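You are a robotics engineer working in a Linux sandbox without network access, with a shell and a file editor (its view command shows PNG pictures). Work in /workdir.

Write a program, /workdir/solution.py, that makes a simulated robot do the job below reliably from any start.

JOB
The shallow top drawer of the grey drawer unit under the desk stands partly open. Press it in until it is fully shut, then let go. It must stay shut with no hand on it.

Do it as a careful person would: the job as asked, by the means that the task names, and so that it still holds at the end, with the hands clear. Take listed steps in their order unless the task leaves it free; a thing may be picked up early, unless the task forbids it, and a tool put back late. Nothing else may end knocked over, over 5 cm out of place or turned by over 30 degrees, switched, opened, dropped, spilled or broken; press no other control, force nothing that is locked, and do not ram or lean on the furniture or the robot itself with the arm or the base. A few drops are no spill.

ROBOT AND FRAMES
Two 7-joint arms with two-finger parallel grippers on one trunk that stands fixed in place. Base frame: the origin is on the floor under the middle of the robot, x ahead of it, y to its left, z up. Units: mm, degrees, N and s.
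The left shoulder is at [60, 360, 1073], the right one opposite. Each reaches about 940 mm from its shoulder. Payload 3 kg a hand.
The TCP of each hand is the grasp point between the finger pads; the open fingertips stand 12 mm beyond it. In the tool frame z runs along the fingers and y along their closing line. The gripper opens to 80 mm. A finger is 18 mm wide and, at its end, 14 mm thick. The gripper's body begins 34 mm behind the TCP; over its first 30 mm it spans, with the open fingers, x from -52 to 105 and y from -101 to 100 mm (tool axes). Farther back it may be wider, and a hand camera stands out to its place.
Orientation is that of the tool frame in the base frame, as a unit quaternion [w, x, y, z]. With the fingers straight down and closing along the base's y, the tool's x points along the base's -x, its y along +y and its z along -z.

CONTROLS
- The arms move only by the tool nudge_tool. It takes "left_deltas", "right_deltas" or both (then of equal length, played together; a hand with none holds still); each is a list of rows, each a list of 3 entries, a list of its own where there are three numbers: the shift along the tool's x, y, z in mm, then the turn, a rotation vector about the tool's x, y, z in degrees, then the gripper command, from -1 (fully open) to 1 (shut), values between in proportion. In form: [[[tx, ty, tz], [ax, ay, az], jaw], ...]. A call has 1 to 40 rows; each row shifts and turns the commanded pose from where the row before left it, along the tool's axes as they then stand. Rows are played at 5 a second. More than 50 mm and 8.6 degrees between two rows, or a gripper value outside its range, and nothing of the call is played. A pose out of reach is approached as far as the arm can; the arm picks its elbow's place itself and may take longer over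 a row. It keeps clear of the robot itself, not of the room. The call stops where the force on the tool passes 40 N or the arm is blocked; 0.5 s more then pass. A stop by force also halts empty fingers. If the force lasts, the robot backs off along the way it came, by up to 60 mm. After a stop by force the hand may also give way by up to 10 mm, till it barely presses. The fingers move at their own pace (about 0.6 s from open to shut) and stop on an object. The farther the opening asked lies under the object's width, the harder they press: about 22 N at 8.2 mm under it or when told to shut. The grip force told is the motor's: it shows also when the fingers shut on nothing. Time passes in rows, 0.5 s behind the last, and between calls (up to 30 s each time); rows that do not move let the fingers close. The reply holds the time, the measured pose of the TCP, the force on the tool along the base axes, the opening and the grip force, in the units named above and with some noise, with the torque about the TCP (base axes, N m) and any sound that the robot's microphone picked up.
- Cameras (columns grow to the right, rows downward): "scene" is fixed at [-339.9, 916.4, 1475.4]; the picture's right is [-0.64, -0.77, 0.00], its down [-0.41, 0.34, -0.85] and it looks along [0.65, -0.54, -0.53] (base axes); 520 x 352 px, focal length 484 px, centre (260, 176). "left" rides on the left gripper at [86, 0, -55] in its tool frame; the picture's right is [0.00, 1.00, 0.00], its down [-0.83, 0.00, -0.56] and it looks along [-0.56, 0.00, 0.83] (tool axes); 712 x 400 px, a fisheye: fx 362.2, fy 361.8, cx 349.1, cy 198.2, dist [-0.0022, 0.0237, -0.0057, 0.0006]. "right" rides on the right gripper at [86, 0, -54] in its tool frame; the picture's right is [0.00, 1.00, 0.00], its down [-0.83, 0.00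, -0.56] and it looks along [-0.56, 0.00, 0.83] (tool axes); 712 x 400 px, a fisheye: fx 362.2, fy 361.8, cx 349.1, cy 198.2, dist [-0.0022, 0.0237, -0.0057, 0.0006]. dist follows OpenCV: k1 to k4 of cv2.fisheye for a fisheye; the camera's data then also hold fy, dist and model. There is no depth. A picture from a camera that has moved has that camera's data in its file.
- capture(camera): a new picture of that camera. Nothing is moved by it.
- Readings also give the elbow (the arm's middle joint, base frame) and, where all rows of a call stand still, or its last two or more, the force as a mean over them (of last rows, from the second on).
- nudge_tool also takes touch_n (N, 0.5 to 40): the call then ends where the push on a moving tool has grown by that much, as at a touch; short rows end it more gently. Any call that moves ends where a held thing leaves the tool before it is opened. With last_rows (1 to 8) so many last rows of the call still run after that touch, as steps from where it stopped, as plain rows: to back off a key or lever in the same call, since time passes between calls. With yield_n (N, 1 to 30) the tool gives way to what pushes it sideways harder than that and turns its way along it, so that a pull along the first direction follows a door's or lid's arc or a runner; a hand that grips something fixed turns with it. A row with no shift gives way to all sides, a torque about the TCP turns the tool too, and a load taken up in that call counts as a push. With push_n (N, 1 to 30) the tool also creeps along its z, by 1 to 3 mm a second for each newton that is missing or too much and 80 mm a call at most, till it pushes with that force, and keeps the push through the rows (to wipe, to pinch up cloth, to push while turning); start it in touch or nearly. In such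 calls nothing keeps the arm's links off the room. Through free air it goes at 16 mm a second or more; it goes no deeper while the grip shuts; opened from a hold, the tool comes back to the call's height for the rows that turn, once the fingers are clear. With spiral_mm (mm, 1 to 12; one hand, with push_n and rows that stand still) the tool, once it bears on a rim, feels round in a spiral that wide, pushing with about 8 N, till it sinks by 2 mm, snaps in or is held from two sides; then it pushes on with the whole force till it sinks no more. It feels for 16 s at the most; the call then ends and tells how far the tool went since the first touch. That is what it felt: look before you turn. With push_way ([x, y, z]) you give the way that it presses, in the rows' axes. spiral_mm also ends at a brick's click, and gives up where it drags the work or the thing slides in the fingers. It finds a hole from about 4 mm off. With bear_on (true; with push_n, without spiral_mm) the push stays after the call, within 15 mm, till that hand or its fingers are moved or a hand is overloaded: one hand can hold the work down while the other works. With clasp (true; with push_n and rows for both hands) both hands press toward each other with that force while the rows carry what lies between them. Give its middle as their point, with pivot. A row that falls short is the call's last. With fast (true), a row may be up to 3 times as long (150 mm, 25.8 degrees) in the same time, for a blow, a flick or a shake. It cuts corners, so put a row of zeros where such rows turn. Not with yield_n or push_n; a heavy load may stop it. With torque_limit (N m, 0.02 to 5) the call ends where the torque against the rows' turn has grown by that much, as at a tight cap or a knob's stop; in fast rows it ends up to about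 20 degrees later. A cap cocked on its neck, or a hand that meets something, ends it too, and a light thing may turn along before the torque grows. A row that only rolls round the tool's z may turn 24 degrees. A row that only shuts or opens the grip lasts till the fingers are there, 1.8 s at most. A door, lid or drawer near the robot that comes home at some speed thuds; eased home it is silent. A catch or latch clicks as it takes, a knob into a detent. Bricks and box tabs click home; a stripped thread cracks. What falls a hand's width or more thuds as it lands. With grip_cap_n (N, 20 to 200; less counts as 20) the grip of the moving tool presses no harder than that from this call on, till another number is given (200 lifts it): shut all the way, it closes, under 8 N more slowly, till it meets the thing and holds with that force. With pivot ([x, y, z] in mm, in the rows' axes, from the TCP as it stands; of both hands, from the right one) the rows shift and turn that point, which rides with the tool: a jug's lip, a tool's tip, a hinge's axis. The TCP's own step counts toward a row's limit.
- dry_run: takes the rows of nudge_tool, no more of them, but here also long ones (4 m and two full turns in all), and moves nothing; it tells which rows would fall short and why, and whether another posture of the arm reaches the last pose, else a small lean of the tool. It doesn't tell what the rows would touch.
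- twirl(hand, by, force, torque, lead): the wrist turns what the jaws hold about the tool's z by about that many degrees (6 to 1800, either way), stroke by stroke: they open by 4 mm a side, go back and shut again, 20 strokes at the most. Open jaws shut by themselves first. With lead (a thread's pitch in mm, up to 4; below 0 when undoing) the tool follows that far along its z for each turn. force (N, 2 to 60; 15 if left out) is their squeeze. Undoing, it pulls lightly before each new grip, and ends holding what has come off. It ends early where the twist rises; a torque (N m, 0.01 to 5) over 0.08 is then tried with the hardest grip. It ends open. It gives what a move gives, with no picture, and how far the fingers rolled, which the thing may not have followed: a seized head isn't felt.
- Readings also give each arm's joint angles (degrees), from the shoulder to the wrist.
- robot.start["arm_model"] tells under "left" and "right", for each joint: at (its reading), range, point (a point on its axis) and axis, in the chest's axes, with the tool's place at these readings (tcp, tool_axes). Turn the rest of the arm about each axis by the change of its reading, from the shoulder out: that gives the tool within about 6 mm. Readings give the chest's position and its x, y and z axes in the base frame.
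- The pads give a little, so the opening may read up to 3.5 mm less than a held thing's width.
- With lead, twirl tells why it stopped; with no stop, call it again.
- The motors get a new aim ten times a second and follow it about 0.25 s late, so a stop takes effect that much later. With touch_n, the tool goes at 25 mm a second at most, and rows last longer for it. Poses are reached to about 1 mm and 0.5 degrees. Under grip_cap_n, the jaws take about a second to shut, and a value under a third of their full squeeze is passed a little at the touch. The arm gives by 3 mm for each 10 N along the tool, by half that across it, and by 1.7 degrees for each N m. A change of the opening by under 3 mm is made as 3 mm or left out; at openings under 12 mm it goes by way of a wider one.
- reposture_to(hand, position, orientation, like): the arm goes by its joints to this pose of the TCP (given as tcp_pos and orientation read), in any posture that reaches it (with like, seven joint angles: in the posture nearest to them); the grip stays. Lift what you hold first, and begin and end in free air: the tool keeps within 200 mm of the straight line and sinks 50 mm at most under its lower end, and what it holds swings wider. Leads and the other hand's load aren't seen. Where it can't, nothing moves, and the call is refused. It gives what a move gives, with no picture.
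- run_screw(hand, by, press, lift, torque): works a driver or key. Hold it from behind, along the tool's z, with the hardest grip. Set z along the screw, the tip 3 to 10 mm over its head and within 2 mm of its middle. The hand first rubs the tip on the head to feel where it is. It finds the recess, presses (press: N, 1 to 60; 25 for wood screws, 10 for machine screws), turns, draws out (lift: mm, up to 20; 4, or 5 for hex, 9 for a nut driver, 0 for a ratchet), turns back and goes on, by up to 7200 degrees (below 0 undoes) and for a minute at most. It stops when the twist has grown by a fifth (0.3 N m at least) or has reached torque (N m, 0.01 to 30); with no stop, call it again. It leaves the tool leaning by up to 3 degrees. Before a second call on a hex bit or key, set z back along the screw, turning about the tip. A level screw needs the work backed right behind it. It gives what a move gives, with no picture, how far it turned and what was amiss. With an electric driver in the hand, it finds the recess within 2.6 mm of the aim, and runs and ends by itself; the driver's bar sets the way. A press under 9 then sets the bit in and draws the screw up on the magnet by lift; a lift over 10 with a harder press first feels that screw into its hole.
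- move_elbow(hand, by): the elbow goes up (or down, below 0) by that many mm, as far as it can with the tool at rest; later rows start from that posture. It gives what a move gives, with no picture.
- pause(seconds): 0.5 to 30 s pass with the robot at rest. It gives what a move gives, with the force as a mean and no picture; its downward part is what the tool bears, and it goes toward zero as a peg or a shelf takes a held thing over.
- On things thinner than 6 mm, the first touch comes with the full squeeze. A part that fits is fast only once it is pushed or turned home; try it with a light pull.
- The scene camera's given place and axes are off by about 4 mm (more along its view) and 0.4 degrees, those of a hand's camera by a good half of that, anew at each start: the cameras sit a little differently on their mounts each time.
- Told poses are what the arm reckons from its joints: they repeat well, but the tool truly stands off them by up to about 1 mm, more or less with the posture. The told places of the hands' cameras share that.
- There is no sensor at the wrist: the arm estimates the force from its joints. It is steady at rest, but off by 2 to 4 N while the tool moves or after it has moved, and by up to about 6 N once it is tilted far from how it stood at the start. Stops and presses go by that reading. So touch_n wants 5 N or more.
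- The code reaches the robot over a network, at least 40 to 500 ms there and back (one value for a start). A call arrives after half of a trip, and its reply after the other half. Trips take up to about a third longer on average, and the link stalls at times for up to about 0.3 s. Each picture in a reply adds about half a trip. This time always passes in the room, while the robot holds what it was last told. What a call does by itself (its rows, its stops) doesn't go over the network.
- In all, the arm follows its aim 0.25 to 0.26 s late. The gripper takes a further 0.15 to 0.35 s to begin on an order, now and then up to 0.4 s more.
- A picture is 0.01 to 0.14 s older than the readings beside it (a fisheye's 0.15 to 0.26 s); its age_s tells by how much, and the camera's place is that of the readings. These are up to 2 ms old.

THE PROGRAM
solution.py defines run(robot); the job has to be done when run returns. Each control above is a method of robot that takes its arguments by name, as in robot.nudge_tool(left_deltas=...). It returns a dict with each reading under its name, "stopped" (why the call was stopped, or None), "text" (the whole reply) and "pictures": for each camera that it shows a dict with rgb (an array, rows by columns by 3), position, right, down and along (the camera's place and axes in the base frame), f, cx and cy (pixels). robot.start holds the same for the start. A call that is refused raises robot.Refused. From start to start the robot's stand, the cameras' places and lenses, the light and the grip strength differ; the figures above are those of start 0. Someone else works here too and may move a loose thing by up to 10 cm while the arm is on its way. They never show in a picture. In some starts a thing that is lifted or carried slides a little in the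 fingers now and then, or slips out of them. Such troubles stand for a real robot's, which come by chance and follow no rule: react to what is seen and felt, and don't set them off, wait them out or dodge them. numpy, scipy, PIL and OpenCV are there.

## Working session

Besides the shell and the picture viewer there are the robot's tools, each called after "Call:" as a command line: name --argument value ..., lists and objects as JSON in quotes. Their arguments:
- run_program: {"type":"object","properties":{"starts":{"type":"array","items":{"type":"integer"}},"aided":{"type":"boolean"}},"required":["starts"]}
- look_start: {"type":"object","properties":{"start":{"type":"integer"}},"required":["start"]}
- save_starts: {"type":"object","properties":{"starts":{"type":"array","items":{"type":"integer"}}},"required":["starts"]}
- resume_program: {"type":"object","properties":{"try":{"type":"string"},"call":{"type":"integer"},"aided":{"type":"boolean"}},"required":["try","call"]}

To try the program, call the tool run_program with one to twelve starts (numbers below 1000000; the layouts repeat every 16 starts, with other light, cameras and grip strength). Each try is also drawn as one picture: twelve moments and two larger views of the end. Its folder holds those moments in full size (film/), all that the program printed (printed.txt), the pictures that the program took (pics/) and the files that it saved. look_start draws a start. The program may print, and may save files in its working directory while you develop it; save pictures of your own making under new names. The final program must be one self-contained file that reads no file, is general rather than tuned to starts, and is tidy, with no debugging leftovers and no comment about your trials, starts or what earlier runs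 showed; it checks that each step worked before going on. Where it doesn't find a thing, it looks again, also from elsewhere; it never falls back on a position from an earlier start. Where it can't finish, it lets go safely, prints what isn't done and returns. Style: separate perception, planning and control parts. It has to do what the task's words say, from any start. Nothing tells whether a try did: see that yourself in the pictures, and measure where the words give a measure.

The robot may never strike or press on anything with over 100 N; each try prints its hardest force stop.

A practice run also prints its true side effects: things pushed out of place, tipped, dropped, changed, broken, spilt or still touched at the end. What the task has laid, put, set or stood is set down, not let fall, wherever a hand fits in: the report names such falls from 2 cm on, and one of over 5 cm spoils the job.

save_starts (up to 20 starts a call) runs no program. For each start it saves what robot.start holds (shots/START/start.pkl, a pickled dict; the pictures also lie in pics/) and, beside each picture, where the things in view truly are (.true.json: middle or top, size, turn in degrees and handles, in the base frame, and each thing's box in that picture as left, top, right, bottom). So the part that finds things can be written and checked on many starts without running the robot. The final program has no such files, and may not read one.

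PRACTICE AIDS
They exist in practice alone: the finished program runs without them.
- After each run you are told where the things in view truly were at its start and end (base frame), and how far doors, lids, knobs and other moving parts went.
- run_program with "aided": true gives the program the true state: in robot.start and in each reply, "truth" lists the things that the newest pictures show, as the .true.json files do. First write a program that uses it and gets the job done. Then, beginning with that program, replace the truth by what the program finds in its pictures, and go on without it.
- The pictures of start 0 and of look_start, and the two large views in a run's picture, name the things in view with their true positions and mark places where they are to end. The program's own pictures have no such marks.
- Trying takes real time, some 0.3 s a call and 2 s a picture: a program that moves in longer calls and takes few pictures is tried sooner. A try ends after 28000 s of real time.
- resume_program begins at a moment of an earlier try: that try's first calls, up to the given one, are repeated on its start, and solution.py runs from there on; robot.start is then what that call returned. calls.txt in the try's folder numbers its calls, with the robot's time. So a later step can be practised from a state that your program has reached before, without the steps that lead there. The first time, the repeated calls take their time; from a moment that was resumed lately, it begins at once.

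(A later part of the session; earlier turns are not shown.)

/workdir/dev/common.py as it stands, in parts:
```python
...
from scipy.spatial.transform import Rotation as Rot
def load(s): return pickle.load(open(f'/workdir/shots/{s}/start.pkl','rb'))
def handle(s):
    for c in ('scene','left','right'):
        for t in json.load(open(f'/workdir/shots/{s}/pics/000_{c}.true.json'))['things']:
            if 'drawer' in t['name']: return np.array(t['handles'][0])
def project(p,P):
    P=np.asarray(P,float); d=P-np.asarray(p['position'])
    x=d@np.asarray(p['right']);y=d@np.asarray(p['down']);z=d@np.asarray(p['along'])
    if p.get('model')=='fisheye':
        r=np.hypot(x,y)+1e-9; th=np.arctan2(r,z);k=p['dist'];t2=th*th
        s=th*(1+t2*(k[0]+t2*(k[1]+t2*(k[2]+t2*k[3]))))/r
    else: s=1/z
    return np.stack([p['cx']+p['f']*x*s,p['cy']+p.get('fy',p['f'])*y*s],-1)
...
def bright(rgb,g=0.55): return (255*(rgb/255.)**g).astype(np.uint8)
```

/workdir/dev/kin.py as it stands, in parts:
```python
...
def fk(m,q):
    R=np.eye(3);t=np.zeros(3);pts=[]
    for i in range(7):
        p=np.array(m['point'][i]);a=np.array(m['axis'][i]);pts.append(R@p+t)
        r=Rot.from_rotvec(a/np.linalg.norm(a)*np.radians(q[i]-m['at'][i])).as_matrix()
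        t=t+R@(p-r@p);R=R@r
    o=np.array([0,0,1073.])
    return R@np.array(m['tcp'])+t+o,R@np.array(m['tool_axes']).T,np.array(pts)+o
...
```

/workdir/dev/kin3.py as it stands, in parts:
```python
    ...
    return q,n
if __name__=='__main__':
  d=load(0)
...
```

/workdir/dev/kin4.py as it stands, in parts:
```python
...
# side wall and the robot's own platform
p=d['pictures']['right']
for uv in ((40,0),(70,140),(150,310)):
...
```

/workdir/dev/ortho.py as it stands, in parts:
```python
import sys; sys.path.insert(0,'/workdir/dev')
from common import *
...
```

```bash
cd /workdir; cp solution.py dev/explore.py; cat > solution.py <<'E'
"""Press the top drawer of the unit under the desk shut, then let go.

An edge model of the drawer's front and of the unit's top is fitted to the
pictures. It tells where the front is and how far it stands out. The left hand
presses the front in with shut fingertips until it feels the end stop, backs
off, and looks whether the front stays flush with the unit.

Units are mm, degrees and N. Places are in the base frame unless said otherwise.
"""
from dataclasses import dataclass, replace

import cv2
import numpy as np
from scipy.ndimage import map_coordinates, maximum_filter
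from scipy.spatial import cKDTree
from scipy.spatial.transform import Rotation


class JobError(Exception):
    """A step did not work, and the job cannot go on."""


def turn_about_z(degrees):
    return Rotation.from_euler("z", degrees, degrees=True)


# ------------------------------------------------------------------ perception

# The furniture's shape, in the drawer's frame: the origin is the middle of the
# front's face, and the axes point inward (the way it shuts), left and up.
INWARD, LEFT, UP = 0, 1, 2
FRONT_WIDTH, FRONT_HEIGHT, FRONT_THICKNESS = 406.0, 117.0, 18.0
BAR_LENGTH, BAR_RADIUS, BAR_STANDOFF = 168.0, 6.0, 36.0
POST_SPACING, POST_RADIUS = 128.0, 4.5
UNIT_WIDTH, SLAB_BOTTOM, SLAB_TOP, SLAB_SEEN_DEPTH = 410.0, 64.0, 84.0, 120.0
FULL_TRAVEL = 455.0

# The space in front of the robot in which the drawer is sought.
SEARCH_MIDDLE = np.array([650.0, 0.0, 520.0])
SEARCH_HALF_SIZE = np.array([300.0, 450.0, 180.0])
SEARCH_YAWS = np.arange(-20.0, 21.0, 5.0)
NEARBY_HALF_SIZE = np.array([150.0, 120.0, 40.0])
CELL = 8.0

SAMPLE_SPACING = 10.0
MATCH_PX = 2.5
MIN_FRONT_SUPPORT = 0.4
MIN_UNIT_SUPPORT = 0.3


@dataclass(frozen=True)
class Drawer:
    front: np.ndarray  # middle of the front's face
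    yaw: float         # heading of the way it shuts
    gap: float = 0.0   # how far it stands out of the unit

    def to_base(self, points):
        return self.front + turn_about_z(self.yaw).apply(points)

    def from_base(self, points):
        return turn_about_z(-self.yaw).apply(points - self.front)

    def varied(self, change):
        """This drawer with x, y, z, yaw and gap changed by the given five amounts."""
        return Drawer(self.front + change[:3], self.yaw + change[3], self.gap + change[4])

    def pushed_in(self, distance):
        return Drawer(self.to_base([distance, 0.0, 0.0]), self.yaw, self.gap - distance)


class Outline:
    """Points along straight edges, each given as (start, axis, length, radius, fixed).

    A radius marks one of a rod's two silhouettes, by its sign. Fixed edges
    belong to the unit: they lie farther in by the drawer's gap.
    """

    def __init__(self, edges):
        samples = []
        for start, axis, length, radius, fixed in edges:
            count = max(2, round(length / SAMPLE_SPACING))
            for along in (np.arange(count) + 0.5) * length / count:
                samples.append((start + along * np.eye(3)[axis], axis, radius, fixed))
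        self.points, self.axes, self.radii, self.fixed = map(np.array, zip(*samples))

    def in_view(self, view, drawer):
        """The pixel of each point, and the unit normal of its edge there."""
        points = drawer.to_base(self.points + np.outer(self.fixed, [drawer.gap, 0.0, 0.0]))
        ways = turn_about_z(drawer.yaw).apply(np.eye(3)[self.axes])
        points += self.radii[:, None] * unit(np.cross(points - view.position, ways))
        pixels = view.project(points)
        tangents = unit(view.project(points + ways) - pixels)
        return pixels, tangents[:, ::-1] * [1.0, -1.0]


def front_edges():
    side, top = FRONT_WIDTH / 2, FRONT_HEIGHT / 2
    edges = [((FRONT_THICKNESS, -side, top), LEFT, FRONT_WIDTH, 0.0)]
    for sign in (-1, 1):
        edges += [((0, -side, sign * top), LEFT, FRONT_WIDTH, 0.0),
                  ((0, sign * side, -top), UP, FRONT_HEIGHT, 0.0),
                  ((-BAR_STANDOFF, -BAR_LENGTH / 2, 0), LEFT, BAR_LENGTH, sign * BAR_RADIUS)]
        edges += [((BAR_RADIUS - BAR_STANDOFF, sign * POST_SPACING / 2, 0), INWARD,
                   BAR_STANDOFF - BAR_RADIUS, radius) for radius in (-POST_RADIUS, POST_RADIUS)]
    return [edge + (False,) for edge in edges]


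def unit_edges():
    side = UNIT_WIDTH / 2
    edges = [((0, -side, height), LEFT, UNIT_WIDTH) for height in (SLAB_BOTTOM, SLAB_TOP)]
    for sign in (-1, 1):
        edges += [((0, sign * side, SLAB_BOTTOM), UP, SLAB_TOP - SLAB_BOTTOM),
                  ((0, sign * side, SLAB_TOP), INWARD, SLAB_SEEN_DEPTH)]
    return [edge + (0.0, True) for edge in edges]


def unit(vectors):
    return vectors / (np.linalg.norm(vectors, axis=-1, keepdims=True) + 1e-12)


FRONT = Outline(front_edges())
UNIT = Outline(unit_edges())
WHOLE = Outline(front_edges() + unit_edges())


def find_edges(rgb):
    """Edge points to a fraction of a pixel, with their unit normals."""
    grey = np.log(cv2.GaussianBlur(rgb.astype(np.float32).mean(axis=2), (0, 0), 1.1) + 30.0)
    dx, dy = (cv2.Sobel(grey, cv2.CV_32F, *order, scale=1000.0) for order in ((1, 0), (0, 1)))
    strength = np.hypot(dx, dy)
    grain = max(float(np.median(strength)), 15.0)
    rows, cols = np.nonzero(cv2.Canny(dx.astype(np.int16), dy.astype(np.int16),
                                      2.0 * grain, 4.0 * grain, L2gradient=True))
    pixels = np.column_stack([cols, rows]).astype(float)
    normals = unit(np.column_stack([dx[rows, cols], dy[rows, cols]]))
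    before, at, after = (map_coordinates(strength, (pixels + k * normals)[:, ::-1].T,
                                         order=1, mode="nearest") for k in (-1, 0, 1))
    peak = 0.5 * (before - after) / np.minimum(before - 2.0 * at + after, -1e-6)
    return pixels + np.clip(peak, -0.49, 0.49)[:, None] * normals, normals


class View:
    """One picture: its camera's geometry and the edges that it shows."""

    def __init__(self, picture):
        self.position = np.asarray(picture["position"], float)
        self.axes = np.array([picture[name] for name in ("right", "down", "along")], float)
        self.focal = np.array([picture["f"], picture.get("fy", picture["f"])])
        self.centre = np.array([picture["cx"], picture["cy"]])
        self.fisheye = picture.get("model") == "fisheye"
        self.distortion = [*picture["dist"][::-1], 1.0] if self.fisheye else None
        self.shape = picture["rgb"].shape[:2]
        self.edges, self.normals = find_edges(picture["rgb"])
        self.tree = cKDTree(self._features(self.edges, self.normals))

    def project(self, points):
        local = (points - self.position) @ self.axes.T
        across, depth = local[..., :2], local[..., 2]
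        if self.fisheye:
            radius = np.hypot(across[..., 0], across[..., 1]) + 1e-9
            angle = np.arctan2(radius, depth)
            scale = angle * np.polyval(self.distortion, angle ** 2) / radius
        else:
            scale = 1.0 / np.maximum(depth, 1e-3)
        return self.centre + self.focal * across * scale[..., None]

    def rays(self, pixels):
        across = (pixels - self.centre) / self.focal
        depth = np.ones(len(across))
        if self.fisheye:
            angle = radius = np.linalg.norm(across, axis=1) + 1e-9
            for _ in range(6):
                angle = radius / np.polyval(self.distortion, angle ** 2)
            depth = radius / np.tan(angle)
        return unit(np.column_stack([across, depth])) @ self.axes

    def shows(self, pixels):
        return np.all((pixels >= 0) & (pixels <= np.array(self.shape[::-1]) - 1), axis=-1)

    def distance_to_lines(self, way):
        """For each pixel, its distance from an edge that may run along `way` in space."""
        rays = self.rays(self.edges)
        planes = unit(np.cross(rays, self.rays(self.edges + self.normals[:, ::-1] * [1.0, -1.0])))
        agreement = np.abs(np.sum(planes * unit(np.cross(rays, way)), axis=1))
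        cols, rows = np.rint(self.edges[agreement > np.cos(np.radians(12.0))]).astype(int).T
        blank = np.ones(self.shape, np.uint8)
        blank[rows, cols] = 0
        return np.minimum(cv2.distanceTransform(blank, cv2.DIST_L2, 3), 1000.0)

    def match(self, pixels, normals, reach):
        """Which pixels have an edge of like direction within reach, and those edge points."""
        distance, index = self.tree.query(self._features(pixels, normals),
                                          distance_upper_bound=reach)
        found = np.isfinite(distance) & self.shows(pixels)
        return found, self.edges[index[found]]

    @staticmethod
    def _features(pixels, normals):
        doubled = 2.0 * np.arctan2(normals[:, 1], normals[:, 0])
        return np.column_stack([pixels, 6.0 * np.cos(doubled), 6.0 * np.sin(doubled)])


def line_evidence(views, cells, ways):
    """For each way and cell, how well the views agree on a line through that cell."""
    evidence = np.zeros((len(ways),) + cells.shape[:-1], np.float32)
    for view in views:
        pixels = view.project(cells)
        shown = view.shows(pixels)
        cols, rows = np.rint(pixels[shown]).astype(int).T
        reach = 3.0 + CELL * view.focal[0] / np.linalg.norm(cells[shown] - view.position, axis=1)
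        for layer, way in zip(evidence, ways):
            distance = view.distance_to_lines(way)
            clutter = cv2.blur(np.maximum(0.0, 1.0 - distance / 8.0), (61, 61))
            nearness = np.maximum(0.0, 1.0 - distance[rows, cols] / np.minimum(reach, 16.0))
            layer[shown] += nearness - 0.5 * clutter[rows, cols]
    return evidence


def propose_fronts(views, middle, half_size, yaws, count=12):
    """The places on a coarse grid where the front's outline meets the most edges."""
    offsets = np.rint(FRONT.points / CELL).astype(int)
    margin = np.abs(offsets).max(axis=0)
    half = np.ceil(half_size / CELL).astype(int)
    grid = CELL * (np.moveaxis(np.indices(2 * (half + margin) + 1), 0, -1) - half - margin)
    size = 2 * half + 1
    proposals = []
    for yaw in yaws:
        ways = turn_about_z(yaw).as_matrix().T
        evidence = line_evidence(views, middle + grid @ ways, ways)
        score = sum(evidence[axis, i:i + size[0], j:j + size[1], k:k + size[2]]
                    for axis, (i, j, k) in zip(FRONT.axes, offsets + margin))
        peaks = np.argwhere((score == maximum_filter(score, 5)) & (score > 0.6 * abs(score.max())))
        proposals += [(score[tuple(peak)], Drawer(middle + CELL * (peak - half) @ ways, yaw))
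                      for peak in peaks]
    proposals.sort(key=lambda proposal: -proposal[0])
    return [drawer for _, drawer in proposals[:count]]


def refine(views, outline, drawer):
    """Draw the outline onto the edges nearest to it, by robust least squares."""
    for reach in (12.0, 10.0, 8.0, 6.0, 5.0, 4.0, 4.0, 3.0, 3.0):
        slopes, misses = [], []
        for view in views:
            pixels, normals = outline.in_view(view, drawer)
            found, edges = view.match(pixels, normals, reach)
            shifts = np.array([outline.in_view(view, drawer.varied(change))[0] - pixels
                               for change in 0.1 * np.eye(5)]) / 0.1
            slopes.append(np.sum(shifts * normals, axis=2).T[found])
            misses.append(np.sum((edges - pixels[found]) * normals[found], axis=1))
        slopes, misses = np.vstack(slopes), np.concatenate(misses)
        weighted = slopes.T / (1.0 + (3.0 * misses / reach) ** 2)
        drawer = drawer.varied(np.linalg.solve(weighted @ slopes + np.eye(5), weighted @ misses))
    return drawer


def support(views, outline, drawer, reach=MATCH_PX):
    """The share of the outline that lies on edges, as a mean over the views."""
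    return float(np.mean([view.match(*outline.in_view(view, drawer), reach)[0] for view in views]))


def fit_gap(views, drawer):
    """Slide the unit's outline along the drawer's way to where the pictures show it."""
    trials = [replace(drawer, gap=gap) for gap in np.arange(-10.0, FULL_TRAVEL, 1.5)]
    best = max(trials, key=lambda trial: support(views, UNIT, trial)
               + support(views, UNIT, trial, 2.0 * MATCH_PX))
    return refine(views, WHOLE, best)


def find_drawer(pictures, near=None):
    """The drawer as the pictures show it, or None; `near` narrows the search."""
    views = [View(picture) for picture in pictures]
    if near is None:
        proposals = propose_fronts(views, SEARCH_MIDDLE, SEARCH_HALF_SIZE, SEARCH_YAWS)
    else:
        proposals = [near] + propose_fronts(views, near.front, NEARBY_HALF_SIZE, [near.yaw])
    if not proposals:
        return None
    fronts = [refine(views, FRONT, proposal) for proposal in proposals]
    drawer = fit_gap(views, max(fronts, key=lambda front: support(views, FRONT, front)))
    if (support(views, FRONT, drawer) < MIN_FRONT_SUPPORT
            or support(views, UNIT, drawer) < MIN_UNIT_SUPPORT):
        return None
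    return drawer
E
cat > dev/evalp.py <<'E'
import sys,time; sys.path[:0]=['/workdir/dev','/workdir']
from common import *
import solution as S
S.MIN_FRONT_SUPPORT=S.MIN_UNIT_SUPPORT=0
np.set_printoptions(precision=1,suppress=True,floatmode='fixed')
def report(tag,pics,front,gap,near=None):
    t=time.time();d=S.find_drawer(pics,near);t=time.time()-t
    V=[S.View(p) for p in pics]
    return d,f"{tag} err {d.front-front} yaw {d.yaw:.1f} gaperr {d.gap-gap:.1f} F "+' '.join('%.2f'%S.support([v],S.FRONT,d) for v in V)+' U '+' '.join('%.2f'%S.support([v],S.UNIT,d) for v in V)+f' {t:.1f}s'
def draw(p,d,z=2):
    v=S.View(p);im=cv2.resize(bright(p['rgb'],.7),None,fx=z,fy=z,interpolation=cv2.INTER_CUBIC)
    for e in v.edges: im[int((e[1]+.5)*z),int((e[0]+.5)*z)]=(0,160,255)
    px,n=S.WHOLE.in_view(v,d)[:2];f,_=v.match(px,n,S.MATCH_PX)
    for q,k in zip(px,f):
        if np.isfinite(q).all() and abs(q).max()<5000: cv2.circle(im,tuple(int((a+.5)*z) for a in q),2,(0,255,0) if k else (255,0,0),-1)
    return im
def one(s): return report(s,list(load(s)['pictures'].values()),handle(s)+[36,0,0],120)[1]
if __name__=='__main__':
    from multiprocessing import Pool
    with Pool(2) as P:
        for r in P.map(one,range(int(sys.argv[1]))): print(r)
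    v=pickle.load(open('/workdir/runs/002_start0/views.pkl','rb'));ims=[]
    for k,g in (('v0',120),('v1',120),('back',0),('e0',0),('e1',0),('er',0)):
        f=np.array([718.-g,80,516]);d,r=report(k,[v[k]],f,g,S.Drawer(f+[20,-13,9],1.));print(r)
        if k in('v1','e0'):ims.append(draw(v[k],d))
    Image.fromarray(np.vstack(ims)).save('/workdir/pics/fit.png')
E
OMP_NUM_THREADS=1 OPENBLAS_NUM_THREADS=1 python3 dev/evalp.py 32
```

```text
0 err [ 2.5  6.2 -1.3] yaw -0.3 gaperr 0.6 F 0.67 0.46 0.72 U 0.77 0.24 0.87 4.7s
1 err [ 7.1 -6.7 -1.2] yaw -0.4 gaperr -0.3 F 0.82 0.64 0.11 U 0.77 0.77 0.12 4.5s
2 err [-2.5  2.9  4.6] yaw -0.2 gaperr -3.3 F 0.70 0.79 0.82 U 0.80 0.56 0.75 4.5s
3 err [ 1.8 -1.6 -0.4] yaw -0.4 gaperr 0.2 F 0.76 0.32 0.72 U 0.75 0.62 0.65 4.1s
4 err [ 3.3  4.6 -5.3] yaw -0.2 gaperr -0.7 F 0.83 0.64 0.67 U 0.59 0.47 0.56 4.4s
5 err [ 0.0  3.1 -0.4] yaw -0.2 gaperr -1.7 F 0.80 0.79 0.63 U 0.82 0.74 0.68 4.2s
6 err [-0.4  5.5  3.5] yaw 0.1 gaperr -4.1 F 0.72 0.65 0.76 U 0.45 0.48 0.75 4.4s
7 err [-0.2  4.4  3.7] yaw 0.1 gaperr -0.3 F 0.84 0.60 0.72 U 0.78 0.54 0.75 4.2s
8 err [ 3.8 -3.7  1.4] yaw 0.0 gaperr -1.0 F 0.78 0.57 0.58 U 0.75 0.70 0.67 4.0s
9 err [-0.5 -6.9  4.2] yaw 0.1 gaperr -2.6 F 0.35 0.67 0.69 U 0.35 0.72 0.65 4.1s
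10 err [1.1 6.1 1.7] yaw 0.1 gaperr 0.4 F 0.63 0.77 0.76 U 0.51 0.64 0.75 4.4s
11 err [ 7.0 -4.5 -8.6] yaw -0.1 gaperr 5.6 F 0.17 0.65 0.57 U 0.35 0.78 0.64 4.2s
12 err [-3.3  6.9  5.9] yaw -0.1 gaperr -2.6 F 0.80 0.63 0.79 U 0.83 0.45 0.56 4.2s
13 err [ 7.5 -7.0 -4.7] yaw -0.3 gaperr -0.2 F 0.81 0.28 0.74 U 0.75 0.34 0.49 4.0s
14 err [ 3.4  7.3 -2.8] yaw -0.3 gaperr 1.0 F 0.85 0.55 0.63 U 0.82 0.43 0.71 4.2s
15 err [ 3.0 -7.9 -0.4] yaw -0.0 gaperr 0.4 F 0.79 0.69 0.78 U 0.70 0.77 0.67 4.3s
16 err [-2.0  6.7  1.8] yaw -0.1 gaperr -1.7 F 0.82 0.80 0.72 U 0.80 0.56 0.81 4.4s
17 err [-0.3  8.5  8.5] yaw -0.2 gaperr -2.4 F 0.82 0.62 0.63 U 0.79 0.46 0.64 4.3s
18 err [ 4.0 -5.1 -4.8] yaw -0.4 gaperr 1.8 F 0.79 0.28 0.63 U 0.77 0.70 0.64 4.1s
19 err [-0.4  6.3  2.4] yaw -0.2 gaperr -4.0 F 0.49 0.61 0.77 U 0.38 0.47 0.70 4.5s
20 err [-0.4  5.4  7.1] yaw -0.1 gaperr -2.1 F 0.80 0.00 0.65 U 0.76 0.46 0.33 4.3s
21 err [ 3.1  7.3 -2.2] yaw -0.3 gaperr 2.6 F 0.81 0.68 0.66 U 0.88 0.46 0.73 4.3s
22 err [-2.6  7.0 10.4] yaw -0.1 gaperr -5.7 F 0.79 0.33 0.73 U 0.81 0.37 0.68 4.2s
23 err [-1.4  6.3  2.4] yaw -0.1 gaperr -5.3 F 0.85 0.11 0.76 U 0.79 0.47 0.59 4.5s
24 err [-0.1  5.9  4.6] yaw 0.1 gaperr -4.2 F 0.83 0.68 0.36 U 0.71 0.60 0.43 4.4s
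25 err [ 2.1  3.5 -4.9] yaw -0.1 gaperr 3.5 F 0.72 0.76 0.66 U 0.88 0.48 0.75 4.5s
26 err [0.8 6.2 0.8] yaw -0.3 gaperr -3.1 F 0.63 0.58 0.32 U 0.88 0.59 0.74 4.4s
27 err [ 2.1 -4.6 -3.3] yaw 0.4 gaperr -1.0 F 0.77 0.66 0.37 U 0.85 0.71 0.32 4.3s
28 err [-1.9  1.3 -1.8] yaw 0.2 gaperr 3.2 F 0.76 0.65 0.73 U 0.95 0.68 0.52 4.4s
29 err [ 4.7  5.1 -6.0] yaw 0.1 gaperr 3.0 F 0.77 0.56 0.61 U 0.88 0.55 0.62 4.4s
30 err [-1.6 18.1 10.2] yaw -0.1 gaperr -6.0 F 0.86 0.58 0.51 U 0.88 0.48 0.53 4.2s
31 err [1.0 7.4 1.7] yaw -0.5 gaperr -2.6 F 0.74 0.76 0.81 U 0.49 0.55 0.68 4.7s
v0 err [-0.9  1.2  3.1] yaw -0.2 gaperr -2.4 F 0.65 U 0.93 0.3s
v1 err [-1.0  0.6 -0.8] yaw -0.2 gaperr -0.5 F 0.81 U 0.92 0.3s
back err [-3.0 -0.8 -0.2] yaw 0.4 gaperr -2.0 F 0.67 U 0.49 0.2s
e0 err [-2.2 -0.2  1.2] yaw 0.2 gaperr 0.4 F 0.75 U 0.87 0.3s
e1 err [-2.0  1.5  2.6] yaw 0.2 gaperr -0.6 F 0.75 U 0.76 0.2s
er err [-33.4 -38.6  30.7] yaw -0.2 gaperr -12.5 F 0.88 U 0.72 0.3s
```

View /workdir/pics/fit.png

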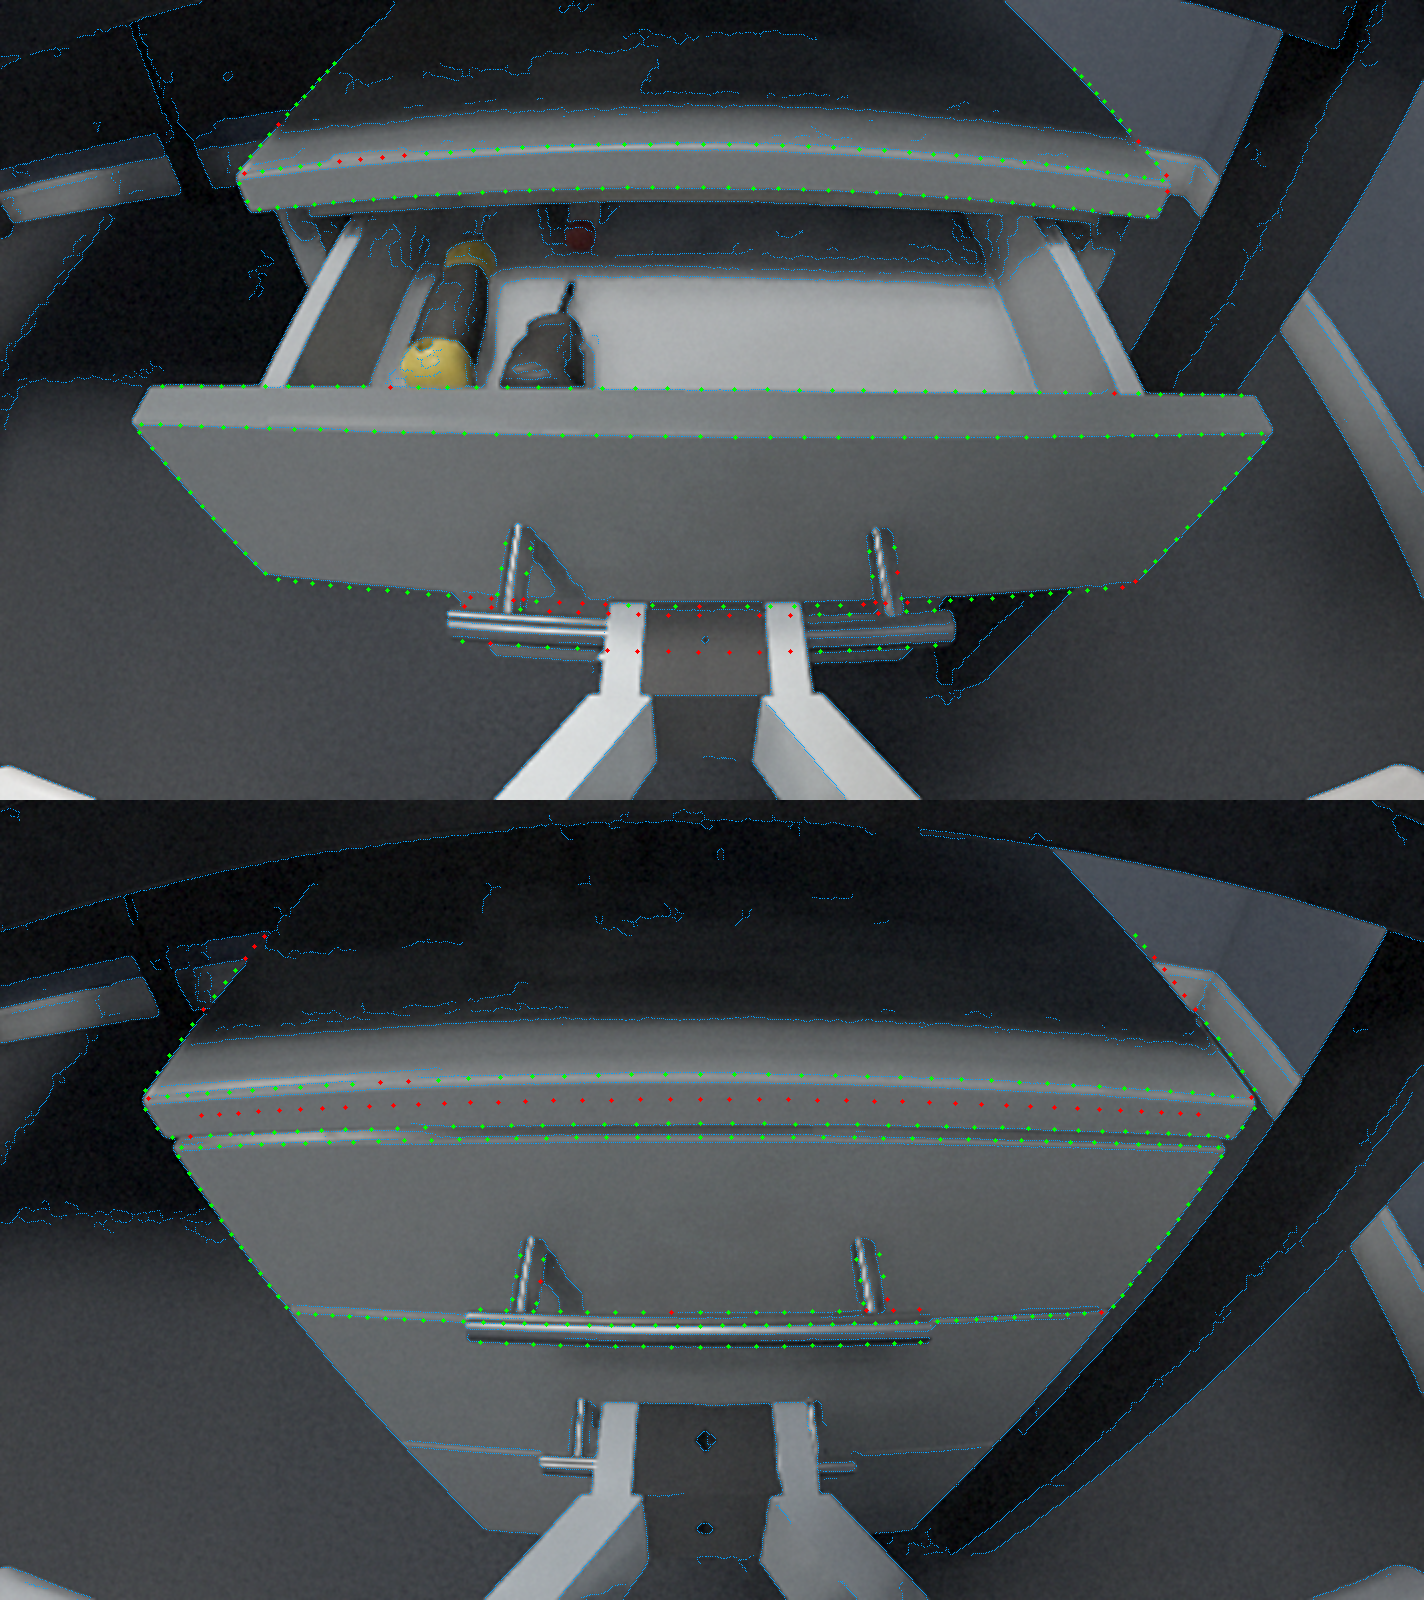

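```bash
cd /workdir; cat > dev/calib.py <<'E'
import sys,glob; sys.path[:0]=['/workdir/dev','/workdir']
from common import *
import solution as S
names='xf W top bot T barx barz barL barR postS postR UW sb st sx'.split()
p=np.array([36,412,57,-60,18,0,0,168,6,128,4.5,416,62,83,36.])
def outline(p):
    xf,W,top,bot,T,bx,bz,bL,bR,pS,pR,UW,sb,st,sx=p
    E=[((xf+T,-195,top),1,390,0,False),((xf,-195,top),1,390,0,False),((xf,-195,bot),1,390,0,False),((sx,-195,sb),1,390,0,True),((sx,-195,st),1,390,0,True)]
    for s in(-1,1):
        E+=[((xf,s*W/2,-55),2,105,0,False),((bx,-80,bz),1,160,s*bR,False),((sx,s*UW/2,64),2,16,0,True),((sx+5,s*UW/2,st),0,120,0,True)]
        E+=[((8,s*pS/2,bz),0,26,r,False) for r in(-pR,pR)]
    return S.Outline(E)
data=[]
for s in range(32):
    for c,q in load(s)['pictures'].items(): data.append((S.View(q),S.Drawer(handle(s),0.,120.)))
v=pickle.load(open('/workdir/runs/002_start0/views.pkl','rb'))
for k,g in (('v0',120),('v1',120),('pre',120),('back',0),('e0',0),('e1',0)): data.append((S.View(v[k]),S.Drawer(np.array([682.-g,80,516]),0.,g)))
nu=np.zeros((len(data),6));base=[(V.position.copy(),V.axes.copy()) for V,_ in data]
def setcam(i,n):
    V=data[i][0];V.position=base[i][0]+n[:3]*2;V.axes=Rot.from_rotvec(n[3:]*.2,degrees=True).apply(base[i][1])
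for reach in (9,8,7,6,5,4,4,3,3,3):
    O=outline(p);Os=[outline(p+.1*e) for e in np.eye(len(p))];H=np.eye(len(p))*.1;b=np.zeros(len(p));tot=[]
    for i,(V,D) in enumerate(data):
        setcam(i,nu[i]);px,n=O.in_view(V,D);f,e=V.match(px,n,reach);r=((e-px[f])*n[f]).sum(1)
        J=np.array([((o.in_view(V,D)[0]-px)*n).sum(1)[f]/.1 for o in Os]).T;K=[]
        for d in np.eye(6): setcam(i,nu[i]+.1*d);K.append(((O.in_view(V,D)[0]-px)*n).sum(1)[f]/.1)
        K=np.array(K).T;w=.15/(1+(3*r/reach)**2)
        A=np.linalg.inv(K.T*w@K+np.eye(6));g=K.T*w@r-nu[i];C=J.T*w@K
        H+=J.T*w@J-C@A@C.T;b+=J.T*w@r-C@A@g;tot.append((A,g,C,f.mean()))
    dp=np.linalg.solve(H,b);p+=dp
    for i,(A,g,C,_) in enumerate(tot): nu[i]+=A@(g-C.T@dp)
print({k:round(float(x),1) for k,x in zip(names,p)},np.mean([t[3] for t in tot]),nu.std(0).round(2),nu.mean(0).round(2))
E
OPENBLAS_NUM_THREADS=1 python3 dev/calib.py
```

```text
{'xf': 37.6, 'W': 417.3, 'top': 57.6, 'bot': -57.4, 'T': 18.0, 'barx': 0.3, 'barz': 1.8, 'barL': 168.0, 'barR': 3.7, 'postS': 127.7, 'postR': 2.6, 'UW': 419.6, 'sb': 63.7, 'st': 81.8, 'sx': 37.1} 0.8183712509394003 [0.75 0.52 0.82 0.6  0.57 0.65] [ 0.    0.08 -0.   -0.08  0.07  0.09]
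```

```bash
cd /workdir; python3 - <<'E'
s=open('solution.py').read()
def rep(a,b):
    global s
    assert s.count(a)==1,a
    s=s.replace(a,b)
rep("406.0, 117.0, 18.0","417.0, 115.0, 18.0")
rep("168.0, 6.0, 36.0","168.0, 5.5, 37.5")
rep("128.0, 4.5","128.0, 4.0")
rep("410.0, 64.0, 84.0, 120.0","420.0, 63.5, 82.0, 120.0")
rep("""    gap: float = 0.0   # how far""","""    gap: float         # how far""")
rep('''    def from_base(self, points):
        return turn_about_z(-self.yaw).apply(points - self.front)
''','''    def depth_of(self, point):
        """How far a point lies inward of the front's face."""
        return float(turn_about_z(-self.yaw).apply(point - self.front)[INWARD])
''')
rep('''def unit(vectors):
    return vectors / (np.linalg.norm(vectors, axis=-1, keepdims=True) + 1e-12)


''','')
rep('''degrees=True)


# ---''','''degrees=True)


def normalised(vectors):
    return vectors / (np.linalg.norm(vectors, axis=-1, keepdims=True) + 1e-12)


# ---''')
s=s.replace(" unit("," normalised(")
rep('''        return pixels, tangents[:, ::-1] * [1.0, -1.0]
''','''        return pixels, square_to(tangents)

    def exposed(self, drawer):
        """Which points have not gone into the unit."""
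        return self.fixed | (self.points[:, INWARD] <= max(drawer.gap, 0.0))
''')
rep("self.edges + self.normals[:, ::-1] * [1.0, -1.0]","self.edges + square_to(self.normals)")
rep('''class Outline:''','''def square_to(directions):
    """Directions in a picture, turned by a right angle."""
    return directions[:, ::-1] * [1.0, -1.0]


class Outline:''')
rep('''        proposals += [(score[tuple(peak)], Drawer(middle + CELL * (peak - half) @ ways, yaw))
                      for peak in peaks]
''','''        for peak in peaks:
            place = middle + CELL * (peak - half) @ ways
            proposals.append((score[tuple(peak)], Drawer(place, yaw, FULL_TRAVEL)))
''')
rep('''        """Which pixels have an edge of like direction within reach, and those edge points."""
''','''        """Which pixels have an edge of like direction within reach, and how far across it is."""
''')
rep('''        return found, self.edges[index[found]]
''','''        misses = np.zeros(len(pixels))
        misses[found] = np.sum((self.edges[index[found]] - pixels[found]) * normals[found], axis=1)
        return found, misses
''')
rep('''            found, edges = view.match(pixels, normals, reach)
''','''            found, across = view.match(pixels, normals, reach)
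            found &= outline.exposed(drawer)
''')
rep("misses.append(np.sum((edges - pixels[found]) * normals[found], axis=1))","misses.append(across[found])")
s=s[:s.index("def support(")]+'''def support(views, outline, drawer, reach=MATCH_PX):
    """The share of the outline that lies on edges, as a mean over the views."""
    found = np.array([view.match(*outline.in_view(view, drawer), reach)[0] for view in views])
    return float(found[:, outline.exposed(drawer)].mean())


def with_seen_gap(views, drawer):
    """Slide the unit's outline along the drawer's way to where the pictures show it."""
    options = [replace(drawer, gap=gap) for gap in np.arange(-6.0, FULL_TRAVEL, 3.0)]
    return max(options, key=lambda option: support(views, UNIT, option, 2.0 * MATCH_PX))


def find_drawer(pictures, near=None):
    """The drawer as the pictures show it, or None; `near` narrows the search."""
    views = [View(picture) for picture in pictures]
    if near is None:
        fronts = propose_fronts(views, SEARCH_MIDDLE, SEARCH_HALF_SIZE, SEARCH_YAWS)
    else:
        fronts = propose_fronts(views, near.front, NEARBY_HALF_SIZE, [near.yaw])
    fronts = sorted((refine(views, FRONT, front) for front in fronts),
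                    key=lambda front: -support(views, FRONT, front))
    guesses = [with_seen_gap(views, front) for front in fronts[:4]] + ([near] if near else [])
    fits = [refine(views, WHOLE, guess) for guess in guesses]
    fits = [fit for fit in fits if support(views, FRONT, fit) >= MIN_FRONT_SUPPORT
            and support(views, UNIT, fit) >= MIN_UNIT_SUPPORT]
    return max(fits, key=lambda fit: support(views, WHOLE, fit), default=None)


# -------------------------------------------------------------------- planning

# Places close to the robot and above the desk, where the hands are out of the way.
PARKED = {"left": np.array([420.0, 300.0, 900.0]), "right": np.array([400.0, -360.0, 880.0])}
READY = np.array([470.0, 200.0, 890.0])
READY_JOINTS = [40.0, 10.0, -10.0, 155.0, -145.0, 55.0, -5.0]  # wrist over, camera on top
SURVEY_PLACES = ([470.0, 200.0, 850.0], [470.0, -30.0, 850.0], [490.0, 380.0, 850.0])

FINGER_DIP = 20.0     # the fingers point this far below the level
FINGER_LEAD = 14.0    # so dipped, their tips are this far ahead of the TCP
PRESS_HEIGHT = 31.0   # above the front's middle: between its handle and its upper edge
PRESS_STANDOFF = 45.0
# TCP places in the drawer's frame from which the camera sees the front and the unit's top.
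VIEWPOINTS = ([-90.0, 0.0, 105.0], [-90.0, 30.0, 140.0], [-90.0, -30.0, 125.0])


@dataclass(frozen=True)
class Pose:
    position: np.ndarray
    rotation: Rotation


def pointing_ahead(position, yaw=0.0):
    """Fingers along the heading `yaw` and dipped, with the camera above them."""
    level = Rotation.from_matrix([[0.0, 0.0, 1.0], [0.0, -1.0, 0.0], [1.0, 0.0, 0.0]])
    heading = Rotation.from_euler("ZY", [yaw, FINGER_DIP], degrees=True)
    return Pose(np.asarray(position, float), heading * level)


def viewing_poses(drawer):
    return [pointing_ahead(drawer.to_base(place), drawer.yaw) for place in VIEWPOINTS]


def pressing_pose(drawer, depth):
    """The fingertips `depth` inward of where the front's face was seen."""
    return pointing_ahead(drawer.to_base([depth - FINGER_LEAD, 0.0, PRESS_HEIGHT]), drawer.yaw)


def overhead(pose):
    return replace(pose, position=np.array([*pose.position[:2], READY[2]]))


def way_out(pose):
    """Level back toward the robot, out from under the desk, and only then up."""
    back = replace(pose, position=np.array([min(pose.position[0], READY[0]), *pose.position[1:]]))
    return [back, overhead(back)]


def straight_rows(start, goal, step, jaw, turn_step=6.0):
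    """Rows for nudge_tool along the straight line between two poses."""
    shift = goal.position - start.position
    turn = (start.rotation.inv() * goal.rotation).as_rotvec(degrees=True)
    count = int(np.ceil(max(np.linalg.norm(shift) / step, np.linalg.norm(turn) / turn_step, 1)))
    rows = []
    for done in range(count):
        rotation = start.rotation * Rotation.from_rotvec(turn * done / count, degrees=True)
        rows.append([rotation.inv().apply(shift / count).tolist(), (turn / count).tolist(), jaw])
    return rows


# --------------------------------------------------------------------- control

JAW_OPEN, JAW_SHUT = -1.0, 1.0
MAX_ROWS = 40
FREE_STEP, NEAR_STEP, SLIDE_STEP, EASE_STEP = 30.0, 15.0, 5.0, 1.5  # mm a row
PLACE_TOLERANCE, TURN_TOLERANCE = 6.0, 3.0
SHUT_OPENING = 15.0

PRESS_FORCES = (12.0, 22.0, 38.0)  # a firmer one is used only where the gentler falls short
EASE_DISTANCE = 25.0               # the last stretch, which is taken slowly
OVERTRAVEL = 15.0                  # how far past flush the fingers feel for the end stop
STOP_TOLERANCE = 5.0               # a stop farther than this from flush is not the end stop
SHUT_GAP = 3.0


class Hand:
    """One arm's moves, each checked against its readings."""

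    def __init__(self, robot, side, jaw):
        self.robot, self.side, self.jaw = robot, side, jaw
        self.reply = robot.start

    def reading(self, name):
        return self.reply[f"{self.side}_{name}"]

    @property
    def pose(self):
        w, x, y, z = self.reading("orientation")
        return Pose(np.array(self.reading("tcp_pos"), float), Rotation.from_quat([x, y, z, w]))

    def is_at(self, goal):
        pose = self.pose
        return (np.linalg.norm(goal.position - pose.position) < PLACE_TOLERANCE
                and np.degrees((pose.rotation.inv() * goal.rotation).magnitude()) < TURN_TOLERANCE)

    def advance(self, goal, step, **limits):
        """Go straight toward a pose; tell whether something stopped the hand on the way."""
        rows = straight_rows(self.pose, goal, step, self.jaw)
        for first in range(0, len(rows), MAX_ROWS):
            deltas = {f"{self.side}_deltas": rows[first:first + MAX_ROWS]}
            self.reply = self.robot.nudge_tool(**deltas, **limits)
            if self.reply["stopped"]:
                return True
        return False

    def move(self, goal, step=NEAR_STEP):
        """Go to a pose through free air."""
        for _ in range(2):
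            if self.advance(goal, step):
                raise JobError(f"the {self.side} hand was stopped: {self.reply['stopped']}")
            if self.is_at(goal):
                return
        raise JobError(f"the {self.side} hand cannot reach {goal.position.round()}")

    def park(self):
        self.move(replace(self.pose, position=PARKED[self.side]), FREE_STEP)

    def reposture(self, goal, joints):
        x, y, z, w = goal.rotation.as_quat().tolist()
        self.reply = self.robot.reposture_to(hand=self.side, position=goal.position.tolist(),
                                             orientation=[w, x, y, z], like=joints)
        if self.reply["stopped"] or not self.is_at(goal):
            raise JobError(f"the {self.side} arm did not reach its new posture")


def take_pictures(robot, *cameras):
    return [robot.capture(camera=camera)["pictures"][camera] for camera in cameras]


def get_ready(hand, idle_hand):
    """Take both hands away from the desk and point the working one ahead, fingers shut."""
    idle_hand.park()
    hand.park()
    hand.reposture(pointing_ahead(READY), READY_JOINTS)
    if hand.reading("opening") > SHUT_OPENING:
        raise JobError("the fingers did not shut")


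def seek_drawer(robot, hand):
    """Find the drawer in the first pictures, or else from other places."""
    drawer = find_drawer(robot.start["pictures"].values())
    for place in SURVEY_PLACES:
        if drawer:
            break
        hand.move(pointing_ahead(place), FREE_STEP)
        drawer = find_drawer(take_pictures(robot, "left", "right", "scene"))
    if not drawer:
        raise JobError("the drawer was not found")
    return drawer


def inspect(robot, hand, expected):
    """Measure the drawer from close by, with the hand off it."""
    for pose in viewing_poses(expected):
        hand.move(pose)
        drawer = find_drawer(take_pictures(robot, hand.side), near=expected)
        if drawer:
            return drawer
    raise JobError("the drawer could not be made out from close by")


def press_in(hand, drawer, forces):
    """Press the front in and back off; tell how far it went and whether it met a stop."""
    hand.move(pressing_pose(drawer, -PRESS_STANDOFF))
    hand.advance(pressing_pose(drawer, drawer.gap - EASE_DISTANCE), SLIDE_STEP, touch_n=forces[0])
    for force in forces:
        met_stop = hand.advance(pressing_pose(drawer, drawer.gap + OVERTRAVEL), EASE_STEP,
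                                touch_n=force)
        travel = drawer.depth_of(hand.pose.position) + FINGER_LEAD
        if not met_stop or travel > drawer.gap - STOP_TOLERANCE:
            break
    hand.move(pressing_pose(drawer, travel - 2.0 * PRESS_STANDOFF))
    return travel, met_stop


def shut_drawer(robot, hand):
    drawer = seek_drawer(robot, hand)
    hand.move(overhead(viewing_poses(drawer)[0]), FREE_STEP)
    drawer = inspect(robot, hand, drawer)
    print(f"The drawer's front is at {drawer.front.round()} and stands {drawer.gap:.0f} mm out.")
    for attempt in range(len(PRESS_FORCES)):
        travel, met_stop = press_in(hand, drawer, PRESS_FORCES[attempt:])
        drawer = inspect(robot, hand, drawer.pushed_in(travel))
        print(f"Pressed it in by {travel:.1f} mm, {'up to a' if met_stop else 'feeling no'} stop. "
              f"Let go, it stands {drawer.gap:.1f} mm out.")
        if met_stop and drawer.gap < SHUT_GAP:
            return
    raise JobError("the drawer was not felt and seen to be fully shut")


def withdraw(robot, hand):
    try:
        for pose in way_out(hand.pose):
            hand.move(pose)
    except (JobError, robot.Refused) as trouble:
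        print(f"Not done: the hand is not fully withdrawn, as {trouble}.")


def run(robot):
    hand = Hand(robot, "left", JAW_SHUT)
    try:
        get_ready(hand, Hand(robot, "right", JAW_OPEN))
        shut_drawer(robot, hand)
        print("Done: the drawer is shut and stays so with no hand on it.")
    except (JobError, robot.Refused) as trouble:
        print(f"Not done: the drawer is not known to be shut, as {trouble}.")
    finally:
        withdraw(robot, hand)
'''
open('solution.py','w').write(s)
E
sed -i 's/\[36,0,0\]/[37.5,0,0]/; s/718\.-g/719.5-g/; s/,1\.));print/,1.,g+5));print/' dev/evalp.py
OMP_NUM_THREADS=1 OPENBLAS_NUM_THREADS=1 python3 dev/evalp.py 32
cd dev; python3 -c "
from kin import *
np.set_printoptions(precision=0,suppress=True)
m=load(0)['arm_model']['left'];a=np.array([6.9,-12.3,2.9,162.7,1.3,29.3,8.5]);b=np.array([43.3,5.3,-13.2,159,-146.1,55.9,-8.1])
print(*[fk(m,a+(b-a)*t)[0] for t in np.linspace(0,1,7)])"
```

```text
0 err [ 1.8  0.4 -3.3] yaw 0.1 gaperr 3.0 F 0.64 0.72 0.72 U 0.66 0.44 0.94 5.7s
1 err [ 4.1 -2.5  2.0] yaw -0.1 gaperr -1.4 F 0.83 0.66 0.14 U 0.75 0.77 0.24 4.9s
2 err [-3.4  1.3  4.8] yaw 0.0 gaperr -1.3 F 0.70 0.89 0.81 U 0.79 0.62 0.66 4.8s
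3 err [-0.4  1.5  1.3] yaw -0.4 gaperr 0.1 F 0.79 0.39 0.76 U 0.74 0.59 0.63 4.8s
4 err [ 2.1 -1.2 -5.2] yaw -0.2 gaperr 1.5 F 0.82 0.73 0.68 U 0.55 0.54 0.60 5.1s
5 err [-1.0 -1.5 -0.5] yaw -0.2 gaperr -1.4 F 0.73 0.84 0.70 U 0.76 0.82 0.61 4.8s
6 err [-0.3 -1.7  2.3] yaw -0.0 gaperr -5.0 F 0.81 0.79 0.73 U 0.37 0.60 0.72 4.9s
7 err [-2.1  0.4  4.6] yaw -0.1 gaperr -0.8 F 0.91 0.76 0.77 U 0.78 0.62 0.62 4.8s
8 err [ 2.7 -2.4  1.7] yaw 0.2 gaperr -1.1 F 0.87 0.76 0.64 U 0.83 0.71 0.62 4.6s
9 err [-2.0 -1.5  3.9] yaw 0.2 gaperr -0.4 F 0.45 0.68 0.81 U 0.46 0.61 0.75 4.9s
10 err [-0.1  0.2  2.1] yaw 0.1 gaperr -0.6 F 0.63 0.86 0.76 U 0.49 0.66 0.71 5.0s
11 err [ 3.6 -0.4 -2.8] yaw 0.0 gaperr 2.7 F 0.22 0.55 0.72 U 0.31 0.76 0.67 4.5s
12 err [-3.6 -4.3  5.8] yaw -0.4 gaperr -4.3 F 0.82 0.77 0.65 U 0.74 0.59 0.55 4.9s
13 err [ 5.1 -2.1 -2.5] yaw -0.3 gaperr -2.8 F 0.79 0.31 0.80 U 0.66 0.65 0.33 4.7s
14 err [ 2.8  1.2 -4.6] yaw -0.3 gaperr 3.3 F 0.84 0.65 0.65 U 0.80 0.38 0.71 4.8s
15 err [ 1.2 -2.6  0.8] yaw 0.1 gaperr 0.9 F 0.76 0.74 0.81 U 0.79 0.85 0.70 4.5s
16 err [-3.6  1.3  2.7] yaw -0.0 gaperr -1.0 F 0.81 0.80 0.77 U 0.79 0.59 0.68 5.0s
17 err [-1.7  2.9  8.9] yaw -0.2 gaperr -3.1 F 0.85 0.68 0.69 U 0.73 0.55 0.44 5.1s
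18 err [-2.3  0.3 -0.2] yaw 0.0 gaperr 1.1 F 0.83 0.72 0.15 U 0.82 0.83 0.33 5.0s
19 err [-0.7 -0.3  2.0] yaw -0.0 gaperr -3.4 F 0.48 0.74 0.76 U 0.43 0.64 0.71 5.2s
20 err [-1.9  1.3  8.1] yaw 0.0 gaperr -2.0 F 0.84 0.00 0.65 U 0.68 0.49 0.26 4.5s
21 err [ 1.5  1.4 -1.3] yaw -0.3 gaperr 2.1 F 0.73 0.79 0.75 U 0.84 0.53 0.63 5.0s
22 err [-2.3  2.9  9.9] yaw 0.5 gaperr 1.5 F 0.74 0.23 0.76 U 0.89 0.54 0.48 5.1s
23 err [ 6.1 -1.7 -1.4] yaw -0.2 gaperr -9.3 F 0.83 0.81 0.14 U 0.68 0.52 0.67 5.3s
24 err [-1.1 -0.5  4.4] yaw 0.2 gaperr -3.4 F 0.85 0.70 0.26 U 0.71 0.71 0.28 4.9s
25 err [ 0.2 -1.3 -3.5] yaw -0.1 gaperr 3.6 F 0.81 0.80 0.73 U 0.88 0.59 0.74 5.0s
26 err [ 1.1 -1.5 -1.2] yaw -0.1 gaperr 0.8 F 0.64 0.65 0.46 U 0.88 0.69 0.46 5.2s
27 err [-0.2  0.3 -1.5] yaw 0.4 gaperr -1.1 F 0.78 0.68 0.60 U 0.72 0.67 0.40 4.8s
28 err [-3.8  4.4 -0.2] yaw 0.2 gaperr 3.6 F 0.82 0.72 0.62 U 0.86 0.68 0.40 5.1s
29 err [ 3.1  3.8 -4.9] yaw 0.2 gaperr 3.3 F 0.78 0.65 0.57 U 0.88 0.68 0.61 4.8s
30 err [-2.6 -0.1 10.1] yaw -0.1 gaperr -4.9 F 0.72 0.69 0.62 U 0.66 0.62 0.62 4.9s
31 err [-0.9  1.5  2.6] yaw -0.3 gaperr -1.5 F 0.77 0.87 0.80 U 0.48 0.60 0.65 5.2s
v0 err [ 0.5  1.6 -2.3] yaw -0.3 gaperr -0.0 F 0.64 U 0.95 0.4s
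v1 err [ 0.4  0.3 -3.4] yaw -0.2 gaperr 0.2 F 0.84 U 0.97 0.4s
back err [-0.3 -0.6 -1.4] yaw 0.4 gaperr -2.9 F 0.92 U 0.58 0.2s
e0 err [-2.4  2.7  6.5] yaw 0.3 gaperr -5.8 F 0.69 U 0.68 0.3s
e1 err [ 0.1  1.0 -3.7] yaw 0.3 gaperr 0.2 F 0.77 U 0.77 0.3s
er err [-3.4 -0.8 -1.1] yaw 0.3 gaperr 0.6 F 0.91 U 0.81 0.4s
[419. 300. 900.] [401. 297. 881.] [397. 304. 869.] [411. 308. 866.] [437. 296. 869.] [465. 260. 876.] [480. 199. 881.]
```

```bash
cd /workdir; cp solution.py dev/main.py; cat > dev/collect_tail.py <<'E'


def run(robot):
    import pickle
    data = []
    def shoot(d, n):
        for k, pose in enumerate(viewing_poses(d)[:n]):
            hand.move(pose)
            r = robot.capture(camera="left")
            T = r['truth']['things'] if isinstance(r['truth'], dict) else r['truth']
            t = [t for t in T if t['name'].startswith('top pedestal')][0]
            data.append((k, t['now'], t['handles'][0], d.front, d.yaw, d.gap, r['pictures']['left']))
    hand = Hand(robot, "left", JAW_SHUT)
    get_ready(hand, Hand(robot, "right", JAW_OPEN))
    d = seek_drawer(robot, hand)
    hand.move(overhead(viewing_poses(d)[0]), FREE_STEP)
    shoot(d, 3)
    d = find_drawer([data[0][-1]], near=d)
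    cur = d
    for left in (50, 24):
        hand.move(pressing_pose(cur, -PRESS_STANDOFF))
        hand.advance(pressing_pose(d, d.gap - left), 3.0, touch_n=12)
        cur = d.pushed_in(d.gap - left)
        hand.move(pressing_pose(cur, -60))
        shoot(cur, 1)
    orig = hand.advance
    def logged(*a, **k):
        r = orig(*a, **k)
        if k: print(hand.reading('tcp_pos'), hand.reading('force'), hand.reply.get('heard'), hand.reply['stopped'])
        return r
    hand.advance = logged
    t, m = press_in(hand, cur, PRESS_FORCES)
    print(round(t - cur.gap, 1), m)
    shoot(cur.pushed_in(t), 3)
    withdraw(robot, hand)
    pickle.dump(data, open('close.pkl', 'wb'))
E
cat dev/main.py dev/collect_tail.py > solution.py
```

```text
(no output)
```

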